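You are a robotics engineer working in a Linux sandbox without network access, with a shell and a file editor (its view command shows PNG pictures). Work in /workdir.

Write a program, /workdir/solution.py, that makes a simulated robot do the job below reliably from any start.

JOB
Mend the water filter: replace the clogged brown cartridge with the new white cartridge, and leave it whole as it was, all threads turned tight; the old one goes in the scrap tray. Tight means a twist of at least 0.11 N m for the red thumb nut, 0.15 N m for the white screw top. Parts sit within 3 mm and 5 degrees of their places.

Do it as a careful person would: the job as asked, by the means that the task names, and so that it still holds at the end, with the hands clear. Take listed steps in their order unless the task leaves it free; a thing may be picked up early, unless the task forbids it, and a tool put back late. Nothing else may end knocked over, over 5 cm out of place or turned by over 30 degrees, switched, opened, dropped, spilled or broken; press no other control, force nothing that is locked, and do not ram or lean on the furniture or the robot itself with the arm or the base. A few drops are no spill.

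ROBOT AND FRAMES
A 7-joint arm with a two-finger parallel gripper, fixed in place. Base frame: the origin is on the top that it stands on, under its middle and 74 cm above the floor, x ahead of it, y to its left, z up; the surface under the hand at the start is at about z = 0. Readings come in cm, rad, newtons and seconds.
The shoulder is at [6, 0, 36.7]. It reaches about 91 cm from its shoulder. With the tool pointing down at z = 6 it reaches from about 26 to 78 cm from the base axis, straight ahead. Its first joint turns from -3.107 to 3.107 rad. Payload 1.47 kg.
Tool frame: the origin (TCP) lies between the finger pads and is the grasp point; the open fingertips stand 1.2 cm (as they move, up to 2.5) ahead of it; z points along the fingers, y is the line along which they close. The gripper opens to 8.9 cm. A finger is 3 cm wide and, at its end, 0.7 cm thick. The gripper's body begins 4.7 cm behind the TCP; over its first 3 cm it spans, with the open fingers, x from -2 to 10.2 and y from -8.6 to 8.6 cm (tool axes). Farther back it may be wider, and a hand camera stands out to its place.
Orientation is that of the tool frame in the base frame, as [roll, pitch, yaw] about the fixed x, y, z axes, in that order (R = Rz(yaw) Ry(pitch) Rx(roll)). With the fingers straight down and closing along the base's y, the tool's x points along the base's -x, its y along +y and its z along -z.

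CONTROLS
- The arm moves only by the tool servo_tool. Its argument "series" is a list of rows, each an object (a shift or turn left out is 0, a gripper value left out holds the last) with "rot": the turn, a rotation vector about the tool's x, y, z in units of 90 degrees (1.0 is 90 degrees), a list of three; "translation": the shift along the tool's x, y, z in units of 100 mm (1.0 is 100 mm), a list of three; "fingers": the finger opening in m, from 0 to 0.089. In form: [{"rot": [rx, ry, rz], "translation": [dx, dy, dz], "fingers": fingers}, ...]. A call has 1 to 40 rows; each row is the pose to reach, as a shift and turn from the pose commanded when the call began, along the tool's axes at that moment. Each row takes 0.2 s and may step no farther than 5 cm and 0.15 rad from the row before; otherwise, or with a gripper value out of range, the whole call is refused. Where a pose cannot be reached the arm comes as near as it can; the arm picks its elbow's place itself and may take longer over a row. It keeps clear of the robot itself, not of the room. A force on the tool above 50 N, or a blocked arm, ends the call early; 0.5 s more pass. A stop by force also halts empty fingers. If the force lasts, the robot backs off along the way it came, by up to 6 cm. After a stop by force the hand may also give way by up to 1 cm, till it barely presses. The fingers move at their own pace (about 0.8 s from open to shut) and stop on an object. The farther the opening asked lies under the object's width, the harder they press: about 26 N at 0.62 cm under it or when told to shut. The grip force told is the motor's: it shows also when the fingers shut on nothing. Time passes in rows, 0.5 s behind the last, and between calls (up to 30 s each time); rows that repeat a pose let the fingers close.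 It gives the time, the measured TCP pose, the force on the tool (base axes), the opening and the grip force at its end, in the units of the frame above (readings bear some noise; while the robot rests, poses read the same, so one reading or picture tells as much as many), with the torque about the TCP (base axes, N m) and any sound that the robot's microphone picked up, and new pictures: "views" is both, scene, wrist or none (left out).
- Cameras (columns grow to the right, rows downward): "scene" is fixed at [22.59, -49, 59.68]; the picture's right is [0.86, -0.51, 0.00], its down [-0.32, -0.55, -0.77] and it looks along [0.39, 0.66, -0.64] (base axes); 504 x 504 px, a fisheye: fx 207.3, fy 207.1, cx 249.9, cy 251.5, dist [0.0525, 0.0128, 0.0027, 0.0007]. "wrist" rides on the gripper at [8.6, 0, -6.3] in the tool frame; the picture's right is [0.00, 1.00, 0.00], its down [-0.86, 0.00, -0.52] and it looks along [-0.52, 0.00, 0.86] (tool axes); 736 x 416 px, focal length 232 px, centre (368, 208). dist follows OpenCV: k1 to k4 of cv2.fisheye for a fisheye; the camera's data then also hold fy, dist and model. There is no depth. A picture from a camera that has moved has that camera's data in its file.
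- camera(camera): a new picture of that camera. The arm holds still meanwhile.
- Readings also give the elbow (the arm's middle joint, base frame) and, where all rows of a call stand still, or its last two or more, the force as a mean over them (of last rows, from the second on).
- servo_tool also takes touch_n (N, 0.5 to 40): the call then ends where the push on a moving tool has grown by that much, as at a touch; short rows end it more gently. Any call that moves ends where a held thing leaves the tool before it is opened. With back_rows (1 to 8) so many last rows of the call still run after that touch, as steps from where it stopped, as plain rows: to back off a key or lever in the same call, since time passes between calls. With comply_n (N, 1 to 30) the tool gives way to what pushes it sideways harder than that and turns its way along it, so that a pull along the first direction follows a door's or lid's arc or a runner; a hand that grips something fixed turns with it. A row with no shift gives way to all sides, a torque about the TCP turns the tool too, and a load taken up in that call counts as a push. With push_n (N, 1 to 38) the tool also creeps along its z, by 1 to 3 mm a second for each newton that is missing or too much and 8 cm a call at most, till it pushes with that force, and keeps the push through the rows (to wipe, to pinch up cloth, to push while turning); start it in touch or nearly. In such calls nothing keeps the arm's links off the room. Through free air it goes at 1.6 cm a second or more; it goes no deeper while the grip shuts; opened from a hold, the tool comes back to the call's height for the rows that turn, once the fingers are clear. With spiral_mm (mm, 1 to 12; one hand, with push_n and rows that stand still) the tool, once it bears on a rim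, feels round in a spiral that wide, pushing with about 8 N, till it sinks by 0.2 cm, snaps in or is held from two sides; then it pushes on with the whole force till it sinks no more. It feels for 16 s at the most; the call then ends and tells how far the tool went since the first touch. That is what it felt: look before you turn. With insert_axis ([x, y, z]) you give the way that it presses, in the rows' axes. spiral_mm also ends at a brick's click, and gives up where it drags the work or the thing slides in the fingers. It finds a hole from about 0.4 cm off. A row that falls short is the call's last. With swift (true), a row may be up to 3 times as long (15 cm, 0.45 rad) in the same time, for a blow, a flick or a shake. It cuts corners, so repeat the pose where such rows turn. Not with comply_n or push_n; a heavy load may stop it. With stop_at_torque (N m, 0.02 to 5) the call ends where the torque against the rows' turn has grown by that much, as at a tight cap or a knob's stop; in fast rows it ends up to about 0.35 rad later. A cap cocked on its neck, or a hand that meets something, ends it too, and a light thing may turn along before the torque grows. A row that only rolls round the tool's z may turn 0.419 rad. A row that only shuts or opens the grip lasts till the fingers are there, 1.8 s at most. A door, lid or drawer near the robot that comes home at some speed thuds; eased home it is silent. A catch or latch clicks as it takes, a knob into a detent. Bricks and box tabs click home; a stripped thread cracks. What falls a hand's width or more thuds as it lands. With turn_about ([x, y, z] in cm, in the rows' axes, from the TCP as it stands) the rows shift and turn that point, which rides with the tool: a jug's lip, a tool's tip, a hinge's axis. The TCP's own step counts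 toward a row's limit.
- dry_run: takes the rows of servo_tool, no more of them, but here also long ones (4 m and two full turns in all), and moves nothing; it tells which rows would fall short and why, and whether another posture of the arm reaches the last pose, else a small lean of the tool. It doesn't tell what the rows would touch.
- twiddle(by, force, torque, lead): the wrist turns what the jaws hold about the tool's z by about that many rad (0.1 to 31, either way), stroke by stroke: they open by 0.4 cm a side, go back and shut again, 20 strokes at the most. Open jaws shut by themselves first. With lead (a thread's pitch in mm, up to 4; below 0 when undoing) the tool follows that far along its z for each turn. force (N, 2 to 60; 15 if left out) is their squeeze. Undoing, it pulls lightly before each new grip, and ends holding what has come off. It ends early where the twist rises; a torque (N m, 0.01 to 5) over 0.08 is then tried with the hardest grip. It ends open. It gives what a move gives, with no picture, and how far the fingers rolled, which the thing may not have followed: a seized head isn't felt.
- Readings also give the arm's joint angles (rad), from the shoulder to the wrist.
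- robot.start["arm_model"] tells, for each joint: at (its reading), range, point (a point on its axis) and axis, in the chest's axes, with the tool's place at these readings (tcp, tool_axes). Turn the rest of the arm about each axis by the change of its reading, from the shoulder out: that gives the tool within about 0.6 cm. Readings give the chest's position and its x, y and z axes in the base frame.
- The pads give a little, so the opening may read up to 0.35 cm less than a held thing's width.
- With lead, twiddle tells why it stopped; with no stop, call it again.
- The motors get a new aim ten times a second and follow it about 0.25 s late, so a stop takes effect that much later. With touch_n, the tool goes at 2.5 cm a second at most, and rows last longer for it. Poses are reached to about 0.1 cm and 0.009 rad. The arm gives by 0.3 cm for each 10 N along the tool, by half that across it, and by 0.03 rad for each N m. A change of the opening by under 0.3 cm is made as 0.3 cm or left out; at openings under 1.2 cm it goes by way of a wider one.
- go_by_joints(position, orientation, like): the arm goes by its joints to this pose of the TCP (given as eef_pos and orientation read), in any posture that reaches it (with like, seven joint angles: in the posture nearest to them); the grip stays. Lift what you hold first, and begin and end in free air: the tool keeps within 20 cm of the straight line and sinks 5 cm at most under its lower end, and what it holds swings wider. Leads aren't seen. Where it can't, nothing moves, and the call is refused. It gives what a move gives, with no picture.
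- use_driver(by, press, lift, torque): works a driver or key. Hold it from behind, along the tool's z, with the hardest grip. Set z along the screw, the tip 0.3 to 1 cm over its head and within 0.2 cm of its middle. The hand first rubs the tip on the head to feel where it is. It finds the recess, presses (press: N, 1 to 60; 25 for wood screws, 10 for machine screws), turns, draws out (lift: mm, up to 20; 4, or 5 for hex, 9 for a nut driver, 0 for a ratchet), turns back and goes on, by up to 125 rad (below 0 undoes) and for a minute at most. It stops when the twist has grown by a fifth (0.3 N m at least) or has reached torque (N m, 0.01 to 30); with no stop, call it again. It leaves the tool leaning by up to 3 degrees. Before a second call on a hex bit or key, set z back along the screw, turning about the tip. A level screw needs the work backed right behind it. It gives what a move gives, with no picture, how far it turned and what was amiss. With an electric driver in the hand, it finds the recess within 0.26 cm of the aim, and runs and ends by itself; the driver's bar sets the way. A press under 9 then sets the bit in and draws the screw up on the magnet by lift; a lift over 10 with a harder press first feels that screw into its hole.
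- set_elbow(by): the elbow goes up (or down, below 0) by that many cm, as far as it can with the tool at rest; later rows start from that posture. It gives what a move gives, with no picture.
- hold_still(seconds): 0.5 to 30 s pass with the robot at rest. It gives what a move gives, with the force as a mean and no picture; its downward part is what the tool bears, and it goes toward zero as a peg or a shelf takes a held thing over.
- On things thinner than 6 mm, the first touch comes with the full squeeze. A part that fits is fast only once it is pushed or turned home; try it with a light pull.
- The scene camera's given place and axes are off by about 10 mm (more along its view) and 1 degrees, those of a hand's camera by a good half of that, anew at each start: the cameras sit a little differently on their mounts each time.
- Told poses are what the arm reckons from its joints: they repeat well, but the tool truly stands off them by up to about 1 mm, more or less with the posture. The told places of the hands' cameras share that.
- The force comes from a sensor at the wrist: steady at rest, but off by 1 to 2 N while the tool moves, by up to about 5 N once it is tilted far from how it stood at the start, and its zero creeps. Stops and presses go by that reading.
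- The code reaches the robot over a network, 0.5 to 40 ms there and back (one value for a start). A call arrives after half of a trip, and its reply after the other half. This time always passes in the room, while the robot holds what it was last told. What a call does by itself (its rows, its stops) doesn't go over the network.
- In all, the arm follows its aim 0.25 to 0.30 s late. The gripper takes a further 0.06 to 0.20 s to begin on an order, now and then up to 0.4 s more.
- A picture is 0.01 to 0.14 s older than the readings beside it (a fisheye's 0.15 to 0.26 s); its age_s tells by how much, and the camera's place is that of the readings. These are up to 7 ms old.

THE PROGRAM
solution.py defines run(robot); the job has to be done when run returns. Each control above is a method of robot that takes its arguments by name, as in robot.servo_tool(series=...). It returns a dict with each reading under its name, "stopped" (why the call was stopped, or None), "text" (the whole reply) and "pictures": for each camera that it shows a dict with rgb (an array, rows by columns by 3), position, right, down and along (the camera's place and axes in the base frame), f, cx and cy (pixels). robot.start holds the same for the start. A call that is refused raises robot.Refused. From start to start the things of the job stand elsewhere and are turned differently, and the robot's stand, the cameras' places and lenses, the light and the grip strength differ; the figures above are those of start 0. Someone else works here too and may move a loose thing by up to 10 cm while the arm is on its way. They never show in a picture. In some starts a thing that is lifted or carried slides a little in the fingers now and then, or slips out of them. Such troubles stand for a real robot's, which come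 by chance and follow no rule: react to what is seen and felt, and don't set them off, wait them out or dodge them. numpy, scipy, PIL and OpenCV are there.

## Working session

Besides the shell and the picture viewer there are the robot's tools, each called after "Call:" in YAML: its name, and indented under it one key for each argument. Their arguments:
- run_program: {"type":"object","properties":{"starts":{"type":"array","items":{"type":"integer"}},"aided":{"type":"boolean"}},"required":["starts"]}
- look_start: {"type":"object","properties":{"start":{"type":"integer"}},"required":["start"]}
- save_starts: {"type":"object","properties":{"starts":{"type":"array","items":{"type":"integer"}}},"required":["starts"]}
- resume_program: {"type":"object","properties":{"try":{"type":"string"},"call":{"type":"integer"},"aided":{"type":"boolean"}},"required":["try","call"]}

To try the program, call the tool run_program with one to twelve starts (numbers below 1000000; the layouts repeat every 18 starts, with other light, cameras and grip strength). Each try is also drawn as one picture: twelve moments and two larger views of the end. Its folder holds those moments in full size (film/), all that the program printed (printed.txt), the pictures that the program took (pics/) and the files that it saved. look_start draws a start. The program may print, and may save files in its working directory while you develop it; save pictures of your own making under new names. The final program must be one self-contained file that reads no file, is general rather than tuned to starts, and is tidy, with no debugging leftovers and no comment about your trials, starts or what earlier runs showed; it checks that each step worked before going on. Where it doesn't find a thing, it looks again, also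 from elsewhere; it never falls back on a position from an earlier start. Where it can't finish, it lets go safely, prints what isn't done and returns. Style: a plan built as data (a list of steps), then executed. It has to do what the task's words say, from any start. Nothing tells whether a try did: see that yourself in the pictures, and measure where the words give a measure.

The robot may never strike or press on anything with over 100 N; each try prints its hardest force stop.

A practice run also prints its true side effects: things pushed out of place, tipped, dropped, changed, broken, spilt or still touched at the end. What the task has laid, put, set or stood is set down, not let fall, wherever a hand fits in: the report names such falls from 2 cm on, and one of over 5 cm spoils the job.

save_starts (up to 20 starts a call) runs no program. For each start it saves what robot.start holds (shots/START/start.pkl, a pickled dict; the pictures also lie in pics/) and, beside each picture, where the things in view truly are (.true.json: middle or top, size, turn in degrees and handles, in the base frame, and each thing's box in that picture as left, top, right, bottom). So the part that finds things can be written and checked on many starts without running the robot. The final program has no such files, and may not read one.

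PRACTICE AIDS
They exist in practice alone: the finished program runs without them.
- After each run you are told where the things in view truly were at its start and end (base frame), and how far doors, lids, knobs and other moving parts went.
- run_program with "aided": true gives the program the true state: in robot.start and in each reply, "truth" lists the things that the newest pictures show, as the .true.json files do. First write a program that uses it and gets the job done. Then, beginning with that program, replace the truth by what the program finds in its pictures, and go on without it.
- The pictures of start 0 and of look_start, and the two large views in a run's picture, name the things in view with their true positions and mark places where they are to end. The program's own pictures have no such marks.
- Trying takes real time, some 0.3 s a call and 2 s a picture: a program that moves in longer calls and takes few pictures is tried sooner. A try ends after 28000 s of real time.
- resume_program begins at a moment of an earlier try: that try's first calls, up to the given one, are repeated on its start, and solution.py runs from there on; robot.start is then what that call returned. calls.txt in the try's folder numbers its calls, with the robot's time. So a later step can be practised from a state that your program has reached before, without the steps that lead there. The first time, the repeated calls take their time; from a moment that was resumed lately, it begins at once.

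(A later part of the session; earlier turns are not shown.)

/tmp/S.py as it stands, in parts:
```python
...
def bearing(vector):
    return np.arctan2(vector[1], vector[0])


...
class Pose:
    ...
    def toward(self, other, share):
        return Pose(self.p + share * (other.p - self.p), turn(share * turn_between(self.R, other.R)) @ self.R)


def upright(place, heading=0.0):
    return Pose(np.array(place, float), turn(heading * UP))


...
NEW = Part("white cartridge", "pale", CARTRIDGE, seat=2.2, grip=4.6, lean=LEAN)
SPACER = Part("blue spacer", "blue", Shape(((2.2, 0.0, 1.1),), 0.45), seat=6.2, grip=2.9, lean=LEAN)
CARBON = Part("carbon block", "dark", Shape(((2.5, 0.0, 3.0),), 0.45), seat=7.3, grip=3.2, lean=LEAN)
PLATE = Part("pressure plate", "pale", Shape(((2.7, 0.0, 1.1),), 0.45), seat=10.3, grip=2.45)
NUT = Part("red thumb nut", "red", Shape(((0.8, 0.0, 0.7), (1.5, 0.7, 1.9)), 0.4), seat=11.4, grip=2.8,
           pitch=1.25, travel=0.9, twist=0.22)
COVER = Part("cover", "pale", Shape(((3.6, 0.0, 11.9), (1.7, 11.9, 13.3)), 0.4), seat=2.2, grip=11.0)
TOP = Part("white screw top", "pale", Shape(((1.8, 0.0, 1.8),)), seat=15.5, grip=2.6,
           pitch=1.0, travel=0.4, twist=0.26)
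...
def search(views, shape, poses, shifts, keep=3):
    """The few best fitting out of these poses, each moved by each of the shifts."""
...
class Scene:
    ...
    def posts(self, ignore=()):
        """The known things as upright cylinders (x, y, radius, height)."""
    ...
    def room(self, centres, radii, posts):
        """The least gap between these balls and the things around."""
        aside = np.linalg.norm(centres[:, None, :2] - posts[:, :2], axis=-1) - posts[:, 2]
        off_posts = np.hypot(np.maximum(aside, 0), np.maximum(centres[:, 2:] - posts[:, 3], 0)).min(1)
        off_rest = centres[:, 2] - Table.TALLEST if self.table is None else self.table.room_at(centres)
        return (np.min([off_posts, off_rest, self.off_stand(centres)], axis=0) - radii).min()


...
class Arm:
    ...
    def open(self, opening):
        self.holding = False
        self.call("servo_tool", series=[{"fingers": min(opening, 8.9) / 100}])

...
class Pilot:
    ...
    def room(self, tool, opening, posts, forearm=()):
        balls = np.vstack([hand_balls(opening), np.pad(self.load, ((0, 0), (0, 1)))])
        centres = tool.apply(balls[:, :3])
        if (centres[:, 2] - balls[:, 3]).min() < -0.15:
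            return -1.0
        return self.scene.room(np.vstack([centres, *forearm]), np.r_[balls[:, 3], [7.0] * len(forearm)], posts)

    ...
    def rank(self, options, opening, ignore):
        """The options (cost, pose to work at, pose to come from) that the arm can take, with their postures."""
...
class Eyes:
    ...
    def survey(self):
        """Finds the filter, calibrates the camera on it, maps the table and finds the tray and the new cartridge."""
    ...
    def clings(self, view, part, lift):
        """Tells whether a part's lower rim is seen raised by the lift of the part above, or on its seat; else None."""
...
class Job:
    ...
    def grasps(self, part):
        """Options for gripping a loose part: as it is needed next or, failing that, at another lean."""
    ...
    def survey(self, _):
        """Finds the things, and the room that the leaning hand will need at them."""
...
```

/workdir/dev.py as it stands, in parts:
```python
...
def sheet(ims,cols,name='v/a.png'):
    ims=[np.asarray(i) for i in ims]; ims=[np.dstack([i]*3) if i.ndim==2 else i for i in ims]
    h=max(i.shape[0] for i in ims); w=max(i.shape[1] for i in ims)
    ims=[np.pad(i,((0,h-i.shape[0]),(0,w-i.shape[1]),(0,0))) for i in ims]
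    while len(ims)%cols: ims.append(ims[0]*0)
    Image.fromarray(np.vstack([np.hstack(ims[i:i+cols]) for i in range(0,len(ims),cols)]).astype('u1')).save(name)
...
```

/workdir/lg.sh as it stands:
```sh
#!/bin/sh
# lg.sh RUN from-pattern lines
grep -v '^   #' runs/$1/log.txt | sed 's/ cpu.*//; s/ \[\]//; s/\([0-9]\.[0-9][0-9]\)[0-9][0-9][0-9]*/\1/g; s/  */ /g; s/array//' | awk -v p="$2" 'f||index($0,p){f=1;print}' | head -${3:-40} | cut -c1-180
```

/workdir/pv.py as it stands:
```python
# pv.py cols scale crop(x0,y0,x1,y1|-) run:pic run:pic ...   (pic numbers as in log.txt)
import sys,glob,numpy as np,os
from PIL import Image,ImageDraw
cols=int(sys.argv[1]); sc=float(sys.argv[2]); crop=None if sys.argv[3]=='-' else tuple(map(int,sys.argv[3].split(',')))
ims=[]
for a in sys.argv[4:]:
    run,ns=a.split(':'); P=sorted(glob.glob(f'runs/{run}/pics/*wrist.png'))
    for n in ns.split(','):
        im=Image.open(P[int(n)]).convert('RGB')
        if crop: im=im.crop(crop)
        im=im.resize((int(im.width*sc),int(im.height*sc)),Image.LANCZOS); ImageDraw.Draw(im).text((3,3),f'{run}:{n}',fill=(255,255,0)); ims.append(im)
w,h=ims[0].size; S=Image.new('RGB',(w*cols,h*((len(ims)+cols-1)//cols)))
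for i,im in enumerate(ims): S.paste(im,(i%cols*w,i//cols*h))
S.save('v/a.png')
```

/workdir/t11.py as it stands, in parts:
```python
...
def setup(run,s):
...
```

```bash
cd /workdir; ./lg.sh 027_start13 "== fit the white" 22; echo; awk '/== fit the carbon/{f=1} f' runs/027_start44/log.txt | head -45 | sed 's/joints allow a turn.*\]//; s/  */ /g; s/ cpu.*//' | cut -c1-190
```

```text
== fit the white cartridge
 approach [ 24.98 -66.76 13. ] head=-0.63
 sight white cartridge True [ 30.77 -71. 2.84] mytilt=0.1 err=[ 0.07 -0. 0.04] tilt=0 [1.0]
 approach [ 30.85 -70.76 5.44] head=1.24
 approach [57.91 0.73 4.63] head=-1.88
 find_hold white cartridge dev=[-1.37 -0.01 0.21] pitch=15.7 was=[-1.23 0. 0.2 ] 15.1 mytilt=0.5 err=[ 0.02 0.22 -0.04] tilt=0 [0.91, 0.9, 0.9, 0.9]
 lower [58.02 0.98 0. ] exp=0.00 -> 0.02
 approach [58.04 0.93 12.52] head=-2.20
 sight white cartridge True [57.95 0.83 2. ] mytilt=0.0 err=[-0.05 0.13 0. ] tilt=0 [0.81]
 approach [57.95 0.83 4.6 ] head=-2.51
 approach [58.01 1.01 4.61] head=-2.51
 find_hold white cartridge dev=[-2.62 0.01 0.95] pitch=38.4 was=[-2.57 0. 0.95] 37.9 mytilt=0.5 err=[ 0. 0.09 -0.08] tilt=0 [0.91, 0.91, 0.91, 0.9]
 lower [58. 0.96 0. ] exp=0.00 -> -0.02
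 approach [58.05 1. 12.52] head=-2.51
 sight white cartridge True [57.98 0.93 2. ] mytilt=0.0 err=[-0.02 0.03 0. ] tilt=0 [0.84]
 approach [57.98 0.93 4.6 ] head=-2.51
 approach [57.99 0.99 4.59] head=-2.51
 find_hold white cartridge dev=[-2.65 0. 0.95] pitch=38.4 was=[-2.58 0. 0.99] 37.9 mytilt=0.2 err=[ 0.04 0.09 -0.01] tilt=0 [0.89, 0.89, 0.9, 0.9]
 lower [58.02 0.97 0. ] exp=0.00 -> -0.05
 approach [58.09 0.96 12.52] head=-2.51
 sight white cartridge True [58.03 0.96 2. ] mytilt=0.0 err=[-0.07 0.06 0. ] tilt=0 [0.84]
 approach [58.03 0.96 4.6 ] head=-2.51

== fit the carbon block
 #313 servo t=796.5 p=[28.81 34.81 21.5 ] F=[ 0.1 -0.2 0.3] w=7.22 g=0.1 
 #314 go_by t=798.7 p=[11.98 36.99 21.05] F=[-0.1 -0.1 0.5] w=7.22 g=0.1 q=[ 1.29 -0.13 0.12 2.55 0.03 0.72 0.45] 
 #315 servo t=799.9 p=[12.03 36.99 12.06] F=[ 0.2 -0.1 0.2] w=7.22 g=0.1 
 approach [12. 37. 12.02] head=0.94 []
 #316 pic63 t=800.7
 sight carbon block True [12.05 36.95 1.5 ] mytilt=0.0 err=[0.05 0.05 0. ] tilt=0 [0.95]
 #317 servo t=802.3 p=[11.98 37.01 24.12] F=[-0.2 0.2 0.8] w=7.22 g=0.0 
 #318 go_by t=804.0 p=[11.36 34.76 23.51] F=[ 0. -0.1 0.4] w=7.22 g=0.1 q=[ 1.4 -0.31 0.18 2.68 -0.46 0.73 -0.41] 
 #319 go_by t=805.8 p=[ 8.38 34.27 23.65] F=[ 0. -0.3 0.3] w=7.22 g=0.0 q=[ 1.59 -0.42 0.16 2.85 -0.98 0.64 -1.23] 
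 #320 servo t=807.3 p=[ 8.36 34.3 8.62] F=[-0.1 0.3 0.2] w=7.22 g=0.1 
 approach [11.85 36.81 3.2 ] head=-2.51 []
 #321 servo t=810.7 p=[11.88 36.84 3.19] F=[-0.2 0. 0.4] w=7.22 g=0.0 touch 
 #322 servo t=811.9 p=[11.87 36.84 3.2 ] F=[-0.2 0.1 0.6] w=4.88 g=19.3 
 #323 servo t=812.7 p=[11.86 36.85 3.79] F=[-0.1 0. -0.2] w=4.88 g=19.7 
 #324 servo t=814.3 p=[ 8.33 34.27 8.71] F=[ 0. 0. -0.4] w=4.88 g=19.1 
 #325 servo t=816.1 p=[ 8.37 34.23 20.69] F=[-0.6 -0.3 0. ] w=4.88 g=18.5 
 #326 go_by t=818.0 p=[28.54 34.66 21.93] F=[-0.1 0. -0.2] w=4.88 g=18.6 q=[ 1.18 -0.07 0.03 2.57 -1.07 0.71 -1.06] 
 approach [28.66 34.66 10.5 ] head=3.14 []
 #327 pic64 t=819.6
 find_hold carbon block dev=[ 0.94 0.07 -0.6 ] pitch=-20.6 was=[0.03 0. 0. ] 0.2 mytilt=20.8 err=[-0.29 -0.03 -0.74] tilt=0 [0.7, 0.6, 0.84, 0.65]
 find_base [28.82 34.8 0. ] err=[0.02 0.2 0. ] tilt=0 [0.87]
 #328 servo t=821.3 p=[28.22 34.75 22.46] F=[-0.3 -0.3 -0.1] w=4.88 g=19.1 
 approach NONE []
!! TROUBLE no place was found for the carbon block
 approach NONE []
!! TROUBLE no place was found for the carbon block
 approach NONE []
!! TROUBLE no place was found for the carbon block
 approach NONE []
!! TROUBLE no place was found for the carbon block
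 approach NONE []
!! TROUBLE no place was found for the carbon block
 approach NONE []
!! TROUBLE no place was found for the carbon block
 approach NONE []
 #329 servo t=828.1 p=[28.22 34.78 19.87] F=[-0.5 -0.2 0.1] w=4.88 g=19.5 touch stopped in row 11: the force on the tool changed by as much as was asked; the commanded pose now lies on the r
 #330 servo t=829.5 p=[28.2 34.7 19.89] F=[-0.1 -0.2 0.1] w=8.88 g=0.0 heard: thud
 #331 servo t=831.0 p=[28.2 34.71 34.03] F=[-0.1 -0.1 0.2] w=8.88 g=0.1 heard: thud
```

```bash
cd /workdir; awk '/== take off the spacer/{f=1} f' runs/027_start44/log.txt | head -22 | sed 's/joints allow a turn.*\]//; s/  */ /g; s/ cpu.*//' | cut -c1-190; grep -c "clings.*True" runs/027*/log.txt;  grep -c "clings.*None" runs/027*/log.txt | grep -v ":0"
```

```text
== take off the spacer
 #180 servo t=568.7 p=[11.69 36.65 10.16] F=[-0.2 -0.3 0.3] w=6.59 g=0.1 
 #181 servo t=570.5 p=[11.69 36.59 22.16] F=[ 0.2 -0.2 0.2] w=6.59 g=0.1 
 #182 go_by t=571.5 p=[28.79 34.64 24.56] F=[ 0. -0.2 0.3] w=6.59 g=0.1 q=[ 1.33 -0.14 -0.11 2.56 -1.02 0.76 -1.14] 
 #183 servo t=572.5 p=[28.62 34.69 21.51] F=[ 0.1 -0.1 -0.1] w=6.59 g=0.1 
 approach [28.63 34.66 9.1 ] head=3.14 []
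 #184 pic38 t=573.3
 find_base [28.84 34.8 0. ] err=[0.04 0.2 0. ] tilt=0 [0.85]
 #185 servo t=574.1 p=[28.61 34.68 21.54] F=[ 0.1 -0.1 0.1] w=6.59 g=0.0 
 #186 servo t=579.7 p=[28.64 34.64 9.14] F=[0. 0. 0.1] w=6.59 g=0.1 touch 
 #187 servo t=581.5 p=[28.64 34.64 9.14] F=[ 0.1 -0.1 0. ] w=4.37 g=19.0 
 #188 servo t=582.5 p=[28.65 34.66 10.24] F=[ 0.1 -0.2 -0.7] w=4.37 g=18.9 touch 
 #189 pic39 t=583.3
 clings brown cartridge True lift=1.12 true up=1.1 []
 #190 servo t=584.1 p=[28.57 34.87 10.22] F=[ 0.1 -0.3 -0.3] w=4.37 g=19.2 
 #191 servo t=585.1 p=[28.63 34.42 10.26] F=[0.2 0. 0. ] w=4.37 g=19.0 
 #192 servo t=586.1 p=[28.56 34.87 10.29] F=[-0.3 -0.2 -0.1] w=4.37 g=19.1 
 #193 servo t=587.0 p=[28.57 34.4 10.26] F=[0.2 0.1 0. ] w=4.37 g=20.0 
 #194 servo t=587.8 p=[28.6 34.63 10.24] F=[ 0.2 -0.3 -0.3] w=4.37 g=18.9 
 #195 pic40 t=588.6
 clings brown cartridge False lift=1.16 true up=0.0 []
 #196 servo t=593.8 p=[28.59 34.62 21.53] F=[ 0.1 -0.3 -0.3] w=4.37 g=19.0 touch 
runs/027_start10/log.txt:0
runs/027_start13/log.txt:0
runs/027_start15/log.txt:1
runs/027_start16/log.txt:0
runs/027_start40/log.txt:0
runs/027_start43/log.txt:0
runs/027_start44/log.txt:1
runs/027_start47/log.txt:0
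runs/027_start6/log.txt:1
runs/027_start9/log.txt:0
runs/027_start10/log.txt:1
runs/027_start13/log.txt:5
runs/027_start15/log.txt:3
runs/027_start44/log.txt:6
runs/027_start47/log.txt:12
runs/027_start6/log.txt:1
runs/027_start9/log.txt:2
```

```bash
cd /workdir; for s in 44 47 13; do grep "clings" runs/027_start$s/log.txt | sed 's/ \[\] cpu.*//' | uniq -c | tr '\n' ';' | sed 's/  */ /g; s/clings//g'; echo; done; awk '/== take off the spacer/{f=1} f' runs/027_start44/log.txt | sed -n 23,36p | sed 's/joints allow a turn.*\]//; s/  */ /g; s/ cpu.*//' | cut -c1-190; python3 pv.py 2 0.7 - 027_start44:63,64
```

```text
 1  pressure plate False lift=2.06 true up=-0.1; 2  carbon block None lift=1.15 true up=1.1; 1  carbon block None lift=1.19 true up=1.1; 1  carbon block None lift=1.20 true up=1.1; 1  carbon block None lift=1.18 true up=1.1; 1  carbon block None lift=1.16 true up=1.0; 1  carbon block False lift=1.19 true up=0.0; 1  blue spacer False lift=1.27 true up=0.0; 1  brown cartridge True lift=1.12 true up=1.1; 1  brown cartridge False lift=1.16 true up=0.0;
 1  pressure plate False lift=2.12 true up=-0.1; 1  carbon block None lift=1.20 true up=1.1; 2  carbon block None lift=1.12 true up=1.1; 1  carbon block None lift=1.09 true up=1.0; 1  carbon block None lift=1.12 true up=1.0; 1  carbon block None lift=1.06 true up=1.0; 1  carbon block None lift=1.01 true up=0.9; 1  carbon block None lift=0.98 true up=0.9; 1  carbon block False lift=0.95 true up=0.0; 1  blue spacer None lift=1.15 true up=0.0; 1  blue spacer None lift=1.17 true up=0.0; 1  blue spacer None lift=1.18 true up=0.0; 1  blue spacer None lift=1.16 true up=0.0; 1  blue spacer False lift=1.23 true up=0.0; 1  brown cartridge False lift=1.19 true up=0.0;
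 1  pressure plate False lift=2.03 true up=-0.1; 1  carbon block None lift=1.18 true up=1.2; 1  carbon block None lift=1.21 true up=1.2; 1  carbon block None lift=1.21 true up=1.1; 1  carbon block None lift=1.17 true up=1.1; 1  carbon block None lift=1.22 true up=1.2; 1  carbon block False lift=1.23 true up=0.0; 1  blue spacer False lift=1.16 true up=0.0; 1  brown cartridge False lift=1.14 true up=0.0;
 #197 go_by t=597.1 p=[43.9 1.15 20.91] F=[ 0.2 -0.2 -0.1] w=4.37 g=19.5 q=[ 0.4 -0.05 -0.06 2.55 -0.91 0.9 -0.86] 
 #198 servo t=598.5 p=[43.91 1.23 8.87] F=[ 0.4 -0.4 0.2] w=4.37 g=19.1 
 approach [43.92 1.24 2.9 ] head=1.88 []
 #199 pic41 t=599.3
 find_hold blue spacer dev=[ 0.02 -0.02 -0.03] pitch=0.4 was=[0. 0. 0.] -0.0 mytilt=0.4 err=[0.06 0. 0.02] tilt=0 [0.98, 0.98, 0.98, 0.71]
 #200 servo t=600.3 p=[43.89 1.21 8.92] F=[ 0.1 0.1 -0.1] w=4.37 g=19.3 
 #201 servo t=602.5 p=[43.95 1.21 4.87] F=[ 0.1 -0.1 -0.1] w=3.85 g=0.0 touch stopped in row 9: the held thing left the tool; the commanded pose is now the measured one
!! TROUBLE the part slipped out of the fingers
 #202 servo t=603.6 p=[43.96 1.22 4.87] F=[ 0.1 -0.2 0. ] w=6.62 g=0.2 
 #203 servo t=605.4 p=[43.92 1.22 21.5 ] F=[ 0.2 -0.3 0.2] w=6.62 g=0.1 
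 #204 go_by t=607.4 p=[28.51 34.72 21.45] F=[-0.6 -0.2 -0.1] w=6.62 g=0.0 q=[ 1.18 -0.06 0.04 2.57 -1.09 0.71 -1.03] 
 approach [28.63 34.66 9.1 ] head=3.14 []
 #205 pic42 t=608.2
 find_base [28.85 34.78 0. ] err=[0.05 0.18 0. ] tilt=0 [0.83]
```

View /workdir/v/a.png

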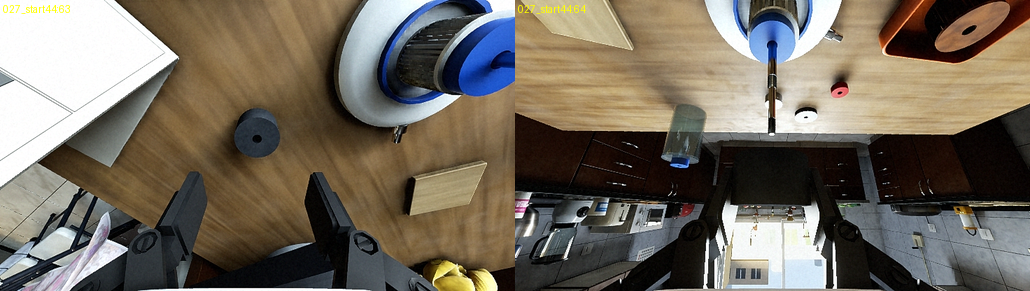

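```bash
cd /workdir; awk '/== take off the pressure/{f=1} f' runs/027_start47/log.txt | sed -n 9,40p | sed 's/joints allow a turn.*\]//; s/  */ /g; s/ cpu.*//' | cut -c1-120; cat t10.py
```

```text
 find_base [21.17 40.63 0. ] err=[ 0.07 -0.07 0. ] tilt=0 [0.94]
 #122 servo t=502.3 p=[21.14 40.61 21.04] F=[ 0.3 -0.7 -0.5] w=7.6 g=0.1 
 #123 servo t=506.2 p=[21.11 40.62 12.69] F=[ 0.3 -0.5 -0.3] w=7.6 g=0.1 touch 
 #124 servo t=508.0 p=[21.13 40.61 12.78] F=[ 0.3 -0.7 -0.5] w=5.4 g=16.6 
 #125 servo t=509.0 p=[21.14 40.63 13.91] F=[ 0.3 -0.4 -1.2] w=5.4 g=16.0 touch 
 #126 pic27 t=509.8
 clings carbon block None lift=1.20 true up=1.1 []
 #127 servo t=510.6 p=[21.09 40.82 13.9 ] F=[-0.6 0.3 -0.8] w=5.4 g=16.8 
 #128 servo t=511.6 p=[21.24 40.37 13.93] F=[ 0.5 -2. -1.3] w=5.4 g=15.7 
 #129 servo t=512.6 p=[21.06 40.86 13.93] F=[-0.2 0. -1. ] w=5.4 g=16.3 
 #130 servo t=513.7 p=[21.23 40.38 13.86] F=[-0.1 -2.3 -0.9] w=5.4 g=16.5 
 #131 servo t=514.5 p=[21.16 40.63 13.88] F=[ 0.1 -0.4 -1.1] w=5.4 g=16.1 
 #132 pic28 t=515.3
 clings carbon block None lift=1.12 true up=1.1 []
 #133 servo t=516.2 p=[21.05 40.85 13.91] F=[-0.7 1.7 -1.8] w=5.4 g=15.9 
 #134 servo t=517.2 p=[21.19 40.36 13.86] F=[ 0.3 -2.5 -0.8] w=5.4 g=16.4 
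 #135 servo t=518.1 p=[21.07 40.87 13.96] F=[-0.6 -1.8 1.2] w=5.4 g=16.8 
 #136 servo t=519.1 p=[21.21 40.38 13.86] F=[ 0.7 -2.8 -1.6] w=5.4 g=16.7 
 #137 servo t=519.9 p=[21.15 40.63 13.86] F=[-0.1 0.2 -1.3] w=5.4 g=16.0 
 #138 pic29 t=520.7
 clings carbon block None lift=1.12 true up=1.1 []
 #139 servo t=521.5 p=[21.06 40.84 13.84] F=[-0.6 1.3 -1.3] w=5.4 g=16.7 
 #140 servo t=522.5 p=[21.21 40.38 13.86] F=[ 0.4 -1.9 -1.9] w=5.4 g=16.3 
 #141 servo t=523.5 p=[21.08 40.84 13.86] F=[ 0.1 -0.1 -1. ] w=5.4 g=16.5 
 #142 servo t=524.4 p=[21.19 40.36 13.83] F=[ 1.8 -1.9 -2.2] w=5.4 g=16.1 
 #143 servo t=525.2 p=[21.19 40.66 13.86] F=[ 0.5 -0.4 -1.3] w=5.4 g=17.2 
 #144 pic30 t=526.0
 clings carbon block None lift=1.09 true up=1.0 []
 #145 servo t=526.8 p=[21.06 40.83 13.85] F=[-1.8 1. -2.1] w=5.4 g=16.5 
 #146 servo t=527.8 p=[21.19 40.38 13.78] F=[ 0.6 -2.3 -1.5] w=5.4 g=16.4 
 #147 servo t=528.8 p=[21.09 40.87 13.86] F=[-0.6 0. -1.4] w=5.4 g=16.9 
 #148 servo t=530.5 p=[21.25 40.43 13.82] F=[ 0.3 -4.2 -1.1] w=5.4 g=15.6 
from dev import *
import time
class Kin(FakeRobot):
    """kinematic stand-in"""
    def __init__(s,st):
        super().__init__(st); s.r=dict(s.start); s.k=Kinematics(s.start); s.q=np.array(s.r['joint angles']); s.log=[]
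    def _set(s,pose,q):
        s.q=q; s.r=dict(s.r); s.r['eef_pos']=pose.p; s.r['orientation']=Rotation.from_matrix(pose.R).as_euler('xyz'); s.r['joint angles']=q; s.r['stopped']=None; c=pose@MT; s.r['pictures']={'wrist':dict(s.r['pictures']['wrist'],position=c.p,right=c.R[:,0],down=c.R[:,1],along=c.R[:,2])}; return s.r
    def go_by_joints(s,position,orientation,like): return s._set(Pose(np.array(position),Rotation.from_euler('xyz',orientation).as_matrix()),np.array(like))
    def servo_tool(s,series,**k):
        p=tool_pose(s.r); row=series[-1]
        if 'fingers' in row: s.r['gripper_width']=row['fingers']*100
        g=p@Pose(np.array(row.get('translation',[0,0,0]))*10.,turn(np.array(row.get('rot',[0,0,0]))*np.pi/2))
        path=s.k.follow(s.q,p,g)
        return s._set(g,path[-1]) if path else s._set(p,s.q)
if __name__=='__main__':
  for s in (2,5,7,8,11,13):
    R=load_run(f'013_start{s}')[:13]
    cam=cam_of(R[12]); views=[View(r,cam) for r in R[:12]]
    job=Job(Kin(s)); sc=job.scene; T={t['name']:t for r in R for t in r['truth']}
    sc.filter=at_height(T['water filter base']['centre'],0); sc.tray=at_height(T['scrap tray']['centre'],0)
    sc.chart(views); job.pilot.rise(42)
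    c=np.array(T['new white cartridge']['centre']); t0=time.time()
    vs=job.eyes.close_views(NEW,c,2)
    print(s,c,[(np.round(v.eye.p-c,0),round(float(np.arccos(-v.tool.R[2,2])),2)) for v in vs],round(time.time()-t0,1))
    tilt=np.radians(T['new white cartridge']['tilt'])
    for h in (np.arange(4)*np.pi/2 if tilt else [0]):
        Rr=turn(tilt*level(h)); sc.loose[NEW]=Pose(c-2*Rr[:,2],Rr); sc.chart(views); t0=time.time()
        rk=job.pilot.rank(job.grasps(NEW),7.2,[NEW])
        print('   ',len(rk),[(round(float(x[0]),1),round(float(bearing(x[1].R[:,0])),1),round(float(np.degrees(np.arccos(-x[1].R[2,2]))))) for x in rk[:3]],round(time.time()-t0,1))
```

```bash
cd /workdir; cat > st1.py <<'E'
import re,glob,sys,numpy as np
for f in sorted(glob.glob('runs/0[12][157]_*/log.txt')) if len(sys.argv)<2 else sorted(glob.glob(f'runs/{sys.argv[1]}_*/log.txt')):
    step=''
    for l in open(f):
        if l.startswith('=='): step=l[3:].strip()
        m=re.search(r'find_hold (.*) dev=\[(.*?)\] pitch=(\S+) was=\[(.*?)\] (\S+) mytilt=(\S+) (?:err=\[(.*?)\] tilt=(\S+))? (\[.*?\])',l)
        if 'find_hold' in l and 'NONE' in l: print(f.split('/')[1],step,'NONE',l.split(')')[-1][:40].strip())
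        if m:
            d=np.array(m[2].split(),float)-np.array(m[4].split(),float); dp=float(m[3])-float(m[5]); e=np.array((m[7] or '0 0 0').split(),float)
            if np.abs(d).max()>0.35 or abs(dp)>3.5 or np.abs(e).max()>0.3: print(f.split('/')[1],step,'d',d.round(2),round(dp,1),'err',e,'tilt',m[6],m[8],m[9])
E
python3 st1.py; grep -h "left the tool" runs/*/log.txt | wc -l
```

```text
015_start13 unscrew the thumb nut d [-0.18  0.04 -0.39] -0.4 err [-0.06 -0.08 -0.17] tilt 0.5 0 [0.97, 0.97, 0.97, 0.97]
015_start2 take off the pressure plate NONE [0.45, 0.32, 0.29, 0.31] cpu0.1
015_start2 take off the pressure plate NONE [0.28, 0.31, 0.3, 0.34] cpu0.2
015_start2 take off the pressure plate NONE [0.27, 0.5, 0.34, 0.44] cpu0.1
015_start2 take off the pressure plate NONE [0.43, 0.41, 0.47, 0.44] cpu0.1
015_start2 take off the pressure plate NONE [0.24, 0.46, 0.36, 0.34] cpu0.1
015_start2 take off the pressure plate NONE [0.32, 0.38, 0.28, 0.28] cpu0.2
015_start2 take off the pressure plate NONE [0.42, 0.49, 0.5, 0.43] cpu0.1
015_start2 take off the pressure plate d [ 0.36 -0.01  0.01] -26.9 err [-0.05 -0.01 -0.03] tilt 26.9 27 [0.31, 0.98, 0.46, 0.46]
015_start2 fit the white cartridge NONE [0.44, 0.39, 0.43, 0.36] cpu0.2
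015_start5 take off the spacer d [-0.26 -0.06 -0.09] -4.8 err [ 0.22  0.   -0.27] tilt 5.1 0 [0.88, 0.9, 0.91, 0.93]
015_start5 fit the white cartridge NONE [0.3, 0.51, 0.53, 0.6] cpu0.2
015_start5 fit the white cartridge d [ 1.4  -0.02  0.55] -7.5 err [-0.64 -0.04  0.45] tilt 7.5 31 [0.31, 0.51, 0.51, 0.61]
021_start0 put the brown cartridge in the scrap tray d [ 0.12 -0.07 -0.2 ] -4.6 err [ 0.29 -0.09 -0.2 ] tilt 4.8 0 [0.73, 0.81, 0.73, 0.81]
021_start13 take off the carbon block NONE [0.52, 0.5, 0.4, 0.42] cpu0.2
021_start2 fit the white cartridge NONE [0.55, 0.45, 0.57, 0.54] cpu0.3
021_start3 take off the cover d [-0.12 -0.02 -1.48] -0.1 err [ 0.01  0.02 -0.02] tilt 0.1 0 [0.54, 0.98, 0.98, 0.95]
021_start3 take off the pressure plate d [-0.27 -0.   -0.1 ] 18.1 err [-0.08 -0.07  0.02] tilt 18.1 18 [0.49, 0.82, 0.83, 0.76]
021_start3 put the brown cartridge in the scrap tray d [-0.18 -0.02  0.04] 4.6 err [-0.19 -0.01  0.13] tilt 4.6 2 [0.6, 0.82, 0.89, 0.73]
021_start5 take off the pressure plate d [-0.08  0.   -0.2 ] 7.0 err [-0.06 -0.05 -0.05] tilt 7.0 7 [0.94, 0.93, 0.93, 0.92]
021_start6 take off the pressure plate d [-0.36  0.   -0.03] 31.9 err [ 0.03  0.04 -0.03] tilt 32.0 34 [0.41, 0.89, 0.9, 0.9]
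027_start10 take off the cover d [-0.36 -0.03 -0.05] 1.5 err [-0.23 -0.15 -0.01] tilt 1.4 0 [0.69, 0.68, 0.65, 0.47]
027_start10 unscrew the thumb nut d [-0.2  -0.05 -0.37] 1.6 err [-0.18 -0.03 -0.24] tilt 1.8 1 [0.95, 0.94, 0.94, 0.69]
027_start13 unscrew the thumb nut d [-0.12  0.01 -0.39] -0.1 err [-0.1  -0.06 -0.16] tilt 0.2 0 [0.96, 0.58, 0.64, 0.6]
027_start13 take off the carbon block NONE [0.45, 0.42, 0.4, 0.4] cpu0.2
027_start13 take off the spacer d [-0.36  0.08 -0.08] 0.2 err [-0.12  0.22  0.02] tilt 0.3 0 [1.0, 0.81, 0.99, 1.0]
027_start16 take off the cover d [-0.41 -0.08 -0.07] 1.3 err [-0.16  0.   -0.13] tilt 1.4 0 [0.7, 0.69, 0.69, 0.44]
027_start16 fit the white cartridge d [-0.28 -0.05  0.  ] 4.1 err [ 0.11 -0.15  0.08] tilt 3.9 3 [0.87, 0.87, 0.87, 0.87]
027_start16 fit the spacer d [-0.39 -0.03 -0.06] 0.3 err [ 0.44  0.03 -0.02] tilt 0.2 0 [0.99, 0.99, 0.99, 0.99]
027_start40 take off the cover d [-0.39  0.   -0.09] 1.2 err [-0.25  0.15 -0.02] tilt 1.4 0 [0.82, 0.82, 0.82, 0.55]
027_start40 unscrew the thumb nut d [-0.23  0.01 -0.41] 0.2 err [-0.09 -0.15 -0.24] tilt 0.2 0 [0.82, 0.6, 0.65, 0.65]
027_start44 fit the carbon block d [ 0.91  0.07 -0.6 ] -20.8 err [-0.29 -0.03 -0.74] tilt 20.8 0 [0.7, 0.6, 0.84, 0.65]
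2
```

```bash
cd /workdir; cat > t16.py <<'E'
from t11 import *
job,views=setup('027_start13',13); sc=job.scene
job.survey(None)
for p,xy in ((SPACER,(40.1,-29.2)),(CARBON,(48.1,-1)),(PLATE,(19.9,-33)),(COVER,(50,-15.1)),(NUT,(48.1,-47)),(TOP,(44.1,-37.1))): sc.loose[p]=upright([*xy,0])
sc.stack={}
def show():
    opts=job.grasps(NEW); posts=sc.posts([NEW])
    for cost,work,hover in opts[:20]:
        rk=job.pilot.rank([(cost,work,hover)],7.2,[NEW])
        print(round(bearing(work.R[:,0]),1),round(min(job.pilot.room(work.toward(hover,s),7.2,posts) for s in (0,.5,1)),1),[round(r[0],1) for r in rk],end='; ')
    print()
show()
sc.loose[NEW]=upright([58,1,0]); show()
im=np.dstack([sc.table.bare*200,np.clip(sc.table.room[...,6]*10,0,255),(sc.table.room[...,1]<1)*255]).astype('u1')
im=cv2.resize(im[::-1,::-1],None,fx=4,fy=4,interpolation=0).copy()
for x,y,r,h in sc.posts(): cv2.circle(im,(int((95-y)*4),int((94-x)*4)),int(r*4),(255,255,255))
sheet([im],1)
E
python3 t16.py | sed 's/np.float64//g; s/[()]//g'
```

```text
0.0 -1.8 []; 0.3 -1.5 []; 0.6 -0.9 []; 0.9 -0.2 []; 1.3 -1.1 []; 1.6 -3.2 []; 1.9 -2.1 []; 2.2 -1.3 []; 2.5 -1.5 []; 2.8 -4.9 []; 3.1 -3.6 []; -2.8 -1.1 []; -2.5 -0.4 []; -2.2 0.9 []; -1.9 -2.6 []; -1.6 -6.5 []; -1.3 -1.2 []; -0.9 -0.5 []; -0.6 -1.1 []; -0.3 -1.2 []; 
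0.0 -6.5 []; 0.3 -6.5 []; 0.6 -6.5 []; 0.9 -6.5 []; 1.3 -6.5 []; 1.6 -6.5 []; 1.9 -6.5 []; 2.2 -6.5 []; 2.5 -6.5 []; 2.8 -6.0 []; 3.1 -3.1 []; -2.8 -0.3 []; -2.5 0.3 []; -2.2 -2.2 []; -1.9 -2.2 []; -1.6 -2.3 []; -1.3 -5.6 []; -0.9 -6.4 []; -0.6 -6.5 []; -0.3 -6.5 []; 
```

View /workdir/v/a.png

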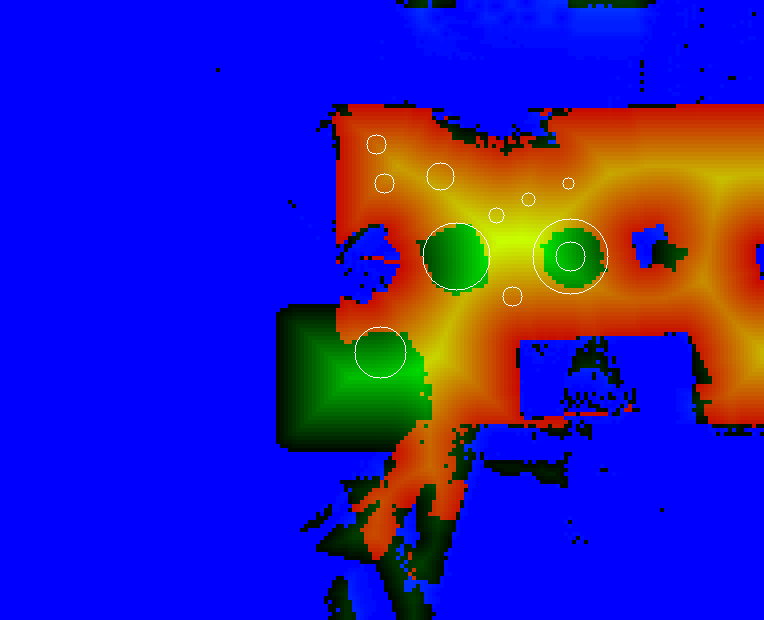

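```bash
cd /workdir; for f in runs/02[17]_*/log.txt; do echo -n "$(echo $f | cut -d/ -f2): "; awk '/== fit the white/{f=1} /== fit the spacer/{f=0} f' $f | grep find_hold | sed 's/.*pitch=\([^ ]*\).*/\1/; s/.*NONE.*/NONE/' | head -4 | tr '\n' ' '; echo -n "| "; done
```

```text
021_start0: 0.3 | 021_start13: | 021_start17: -3.3 | 021_start2: NONE 0.5 0.3 | 021_start3: -0.5 | 021_start5: 3.4 | 021_start6: | 021_start9: | 027_start10: -0.6 | 027_start13: 15.7 38.4 38.4 38.7 | 027_start15: -1.4 | 027_start16: 13.5 4.2 | 027_start40: -0.7 | 027_start43: 0.7 | 027_start44: 0.4 | 027_start47: -0.9 | 027_start6: 0.1 | 027_start9: 0.4 | 
```

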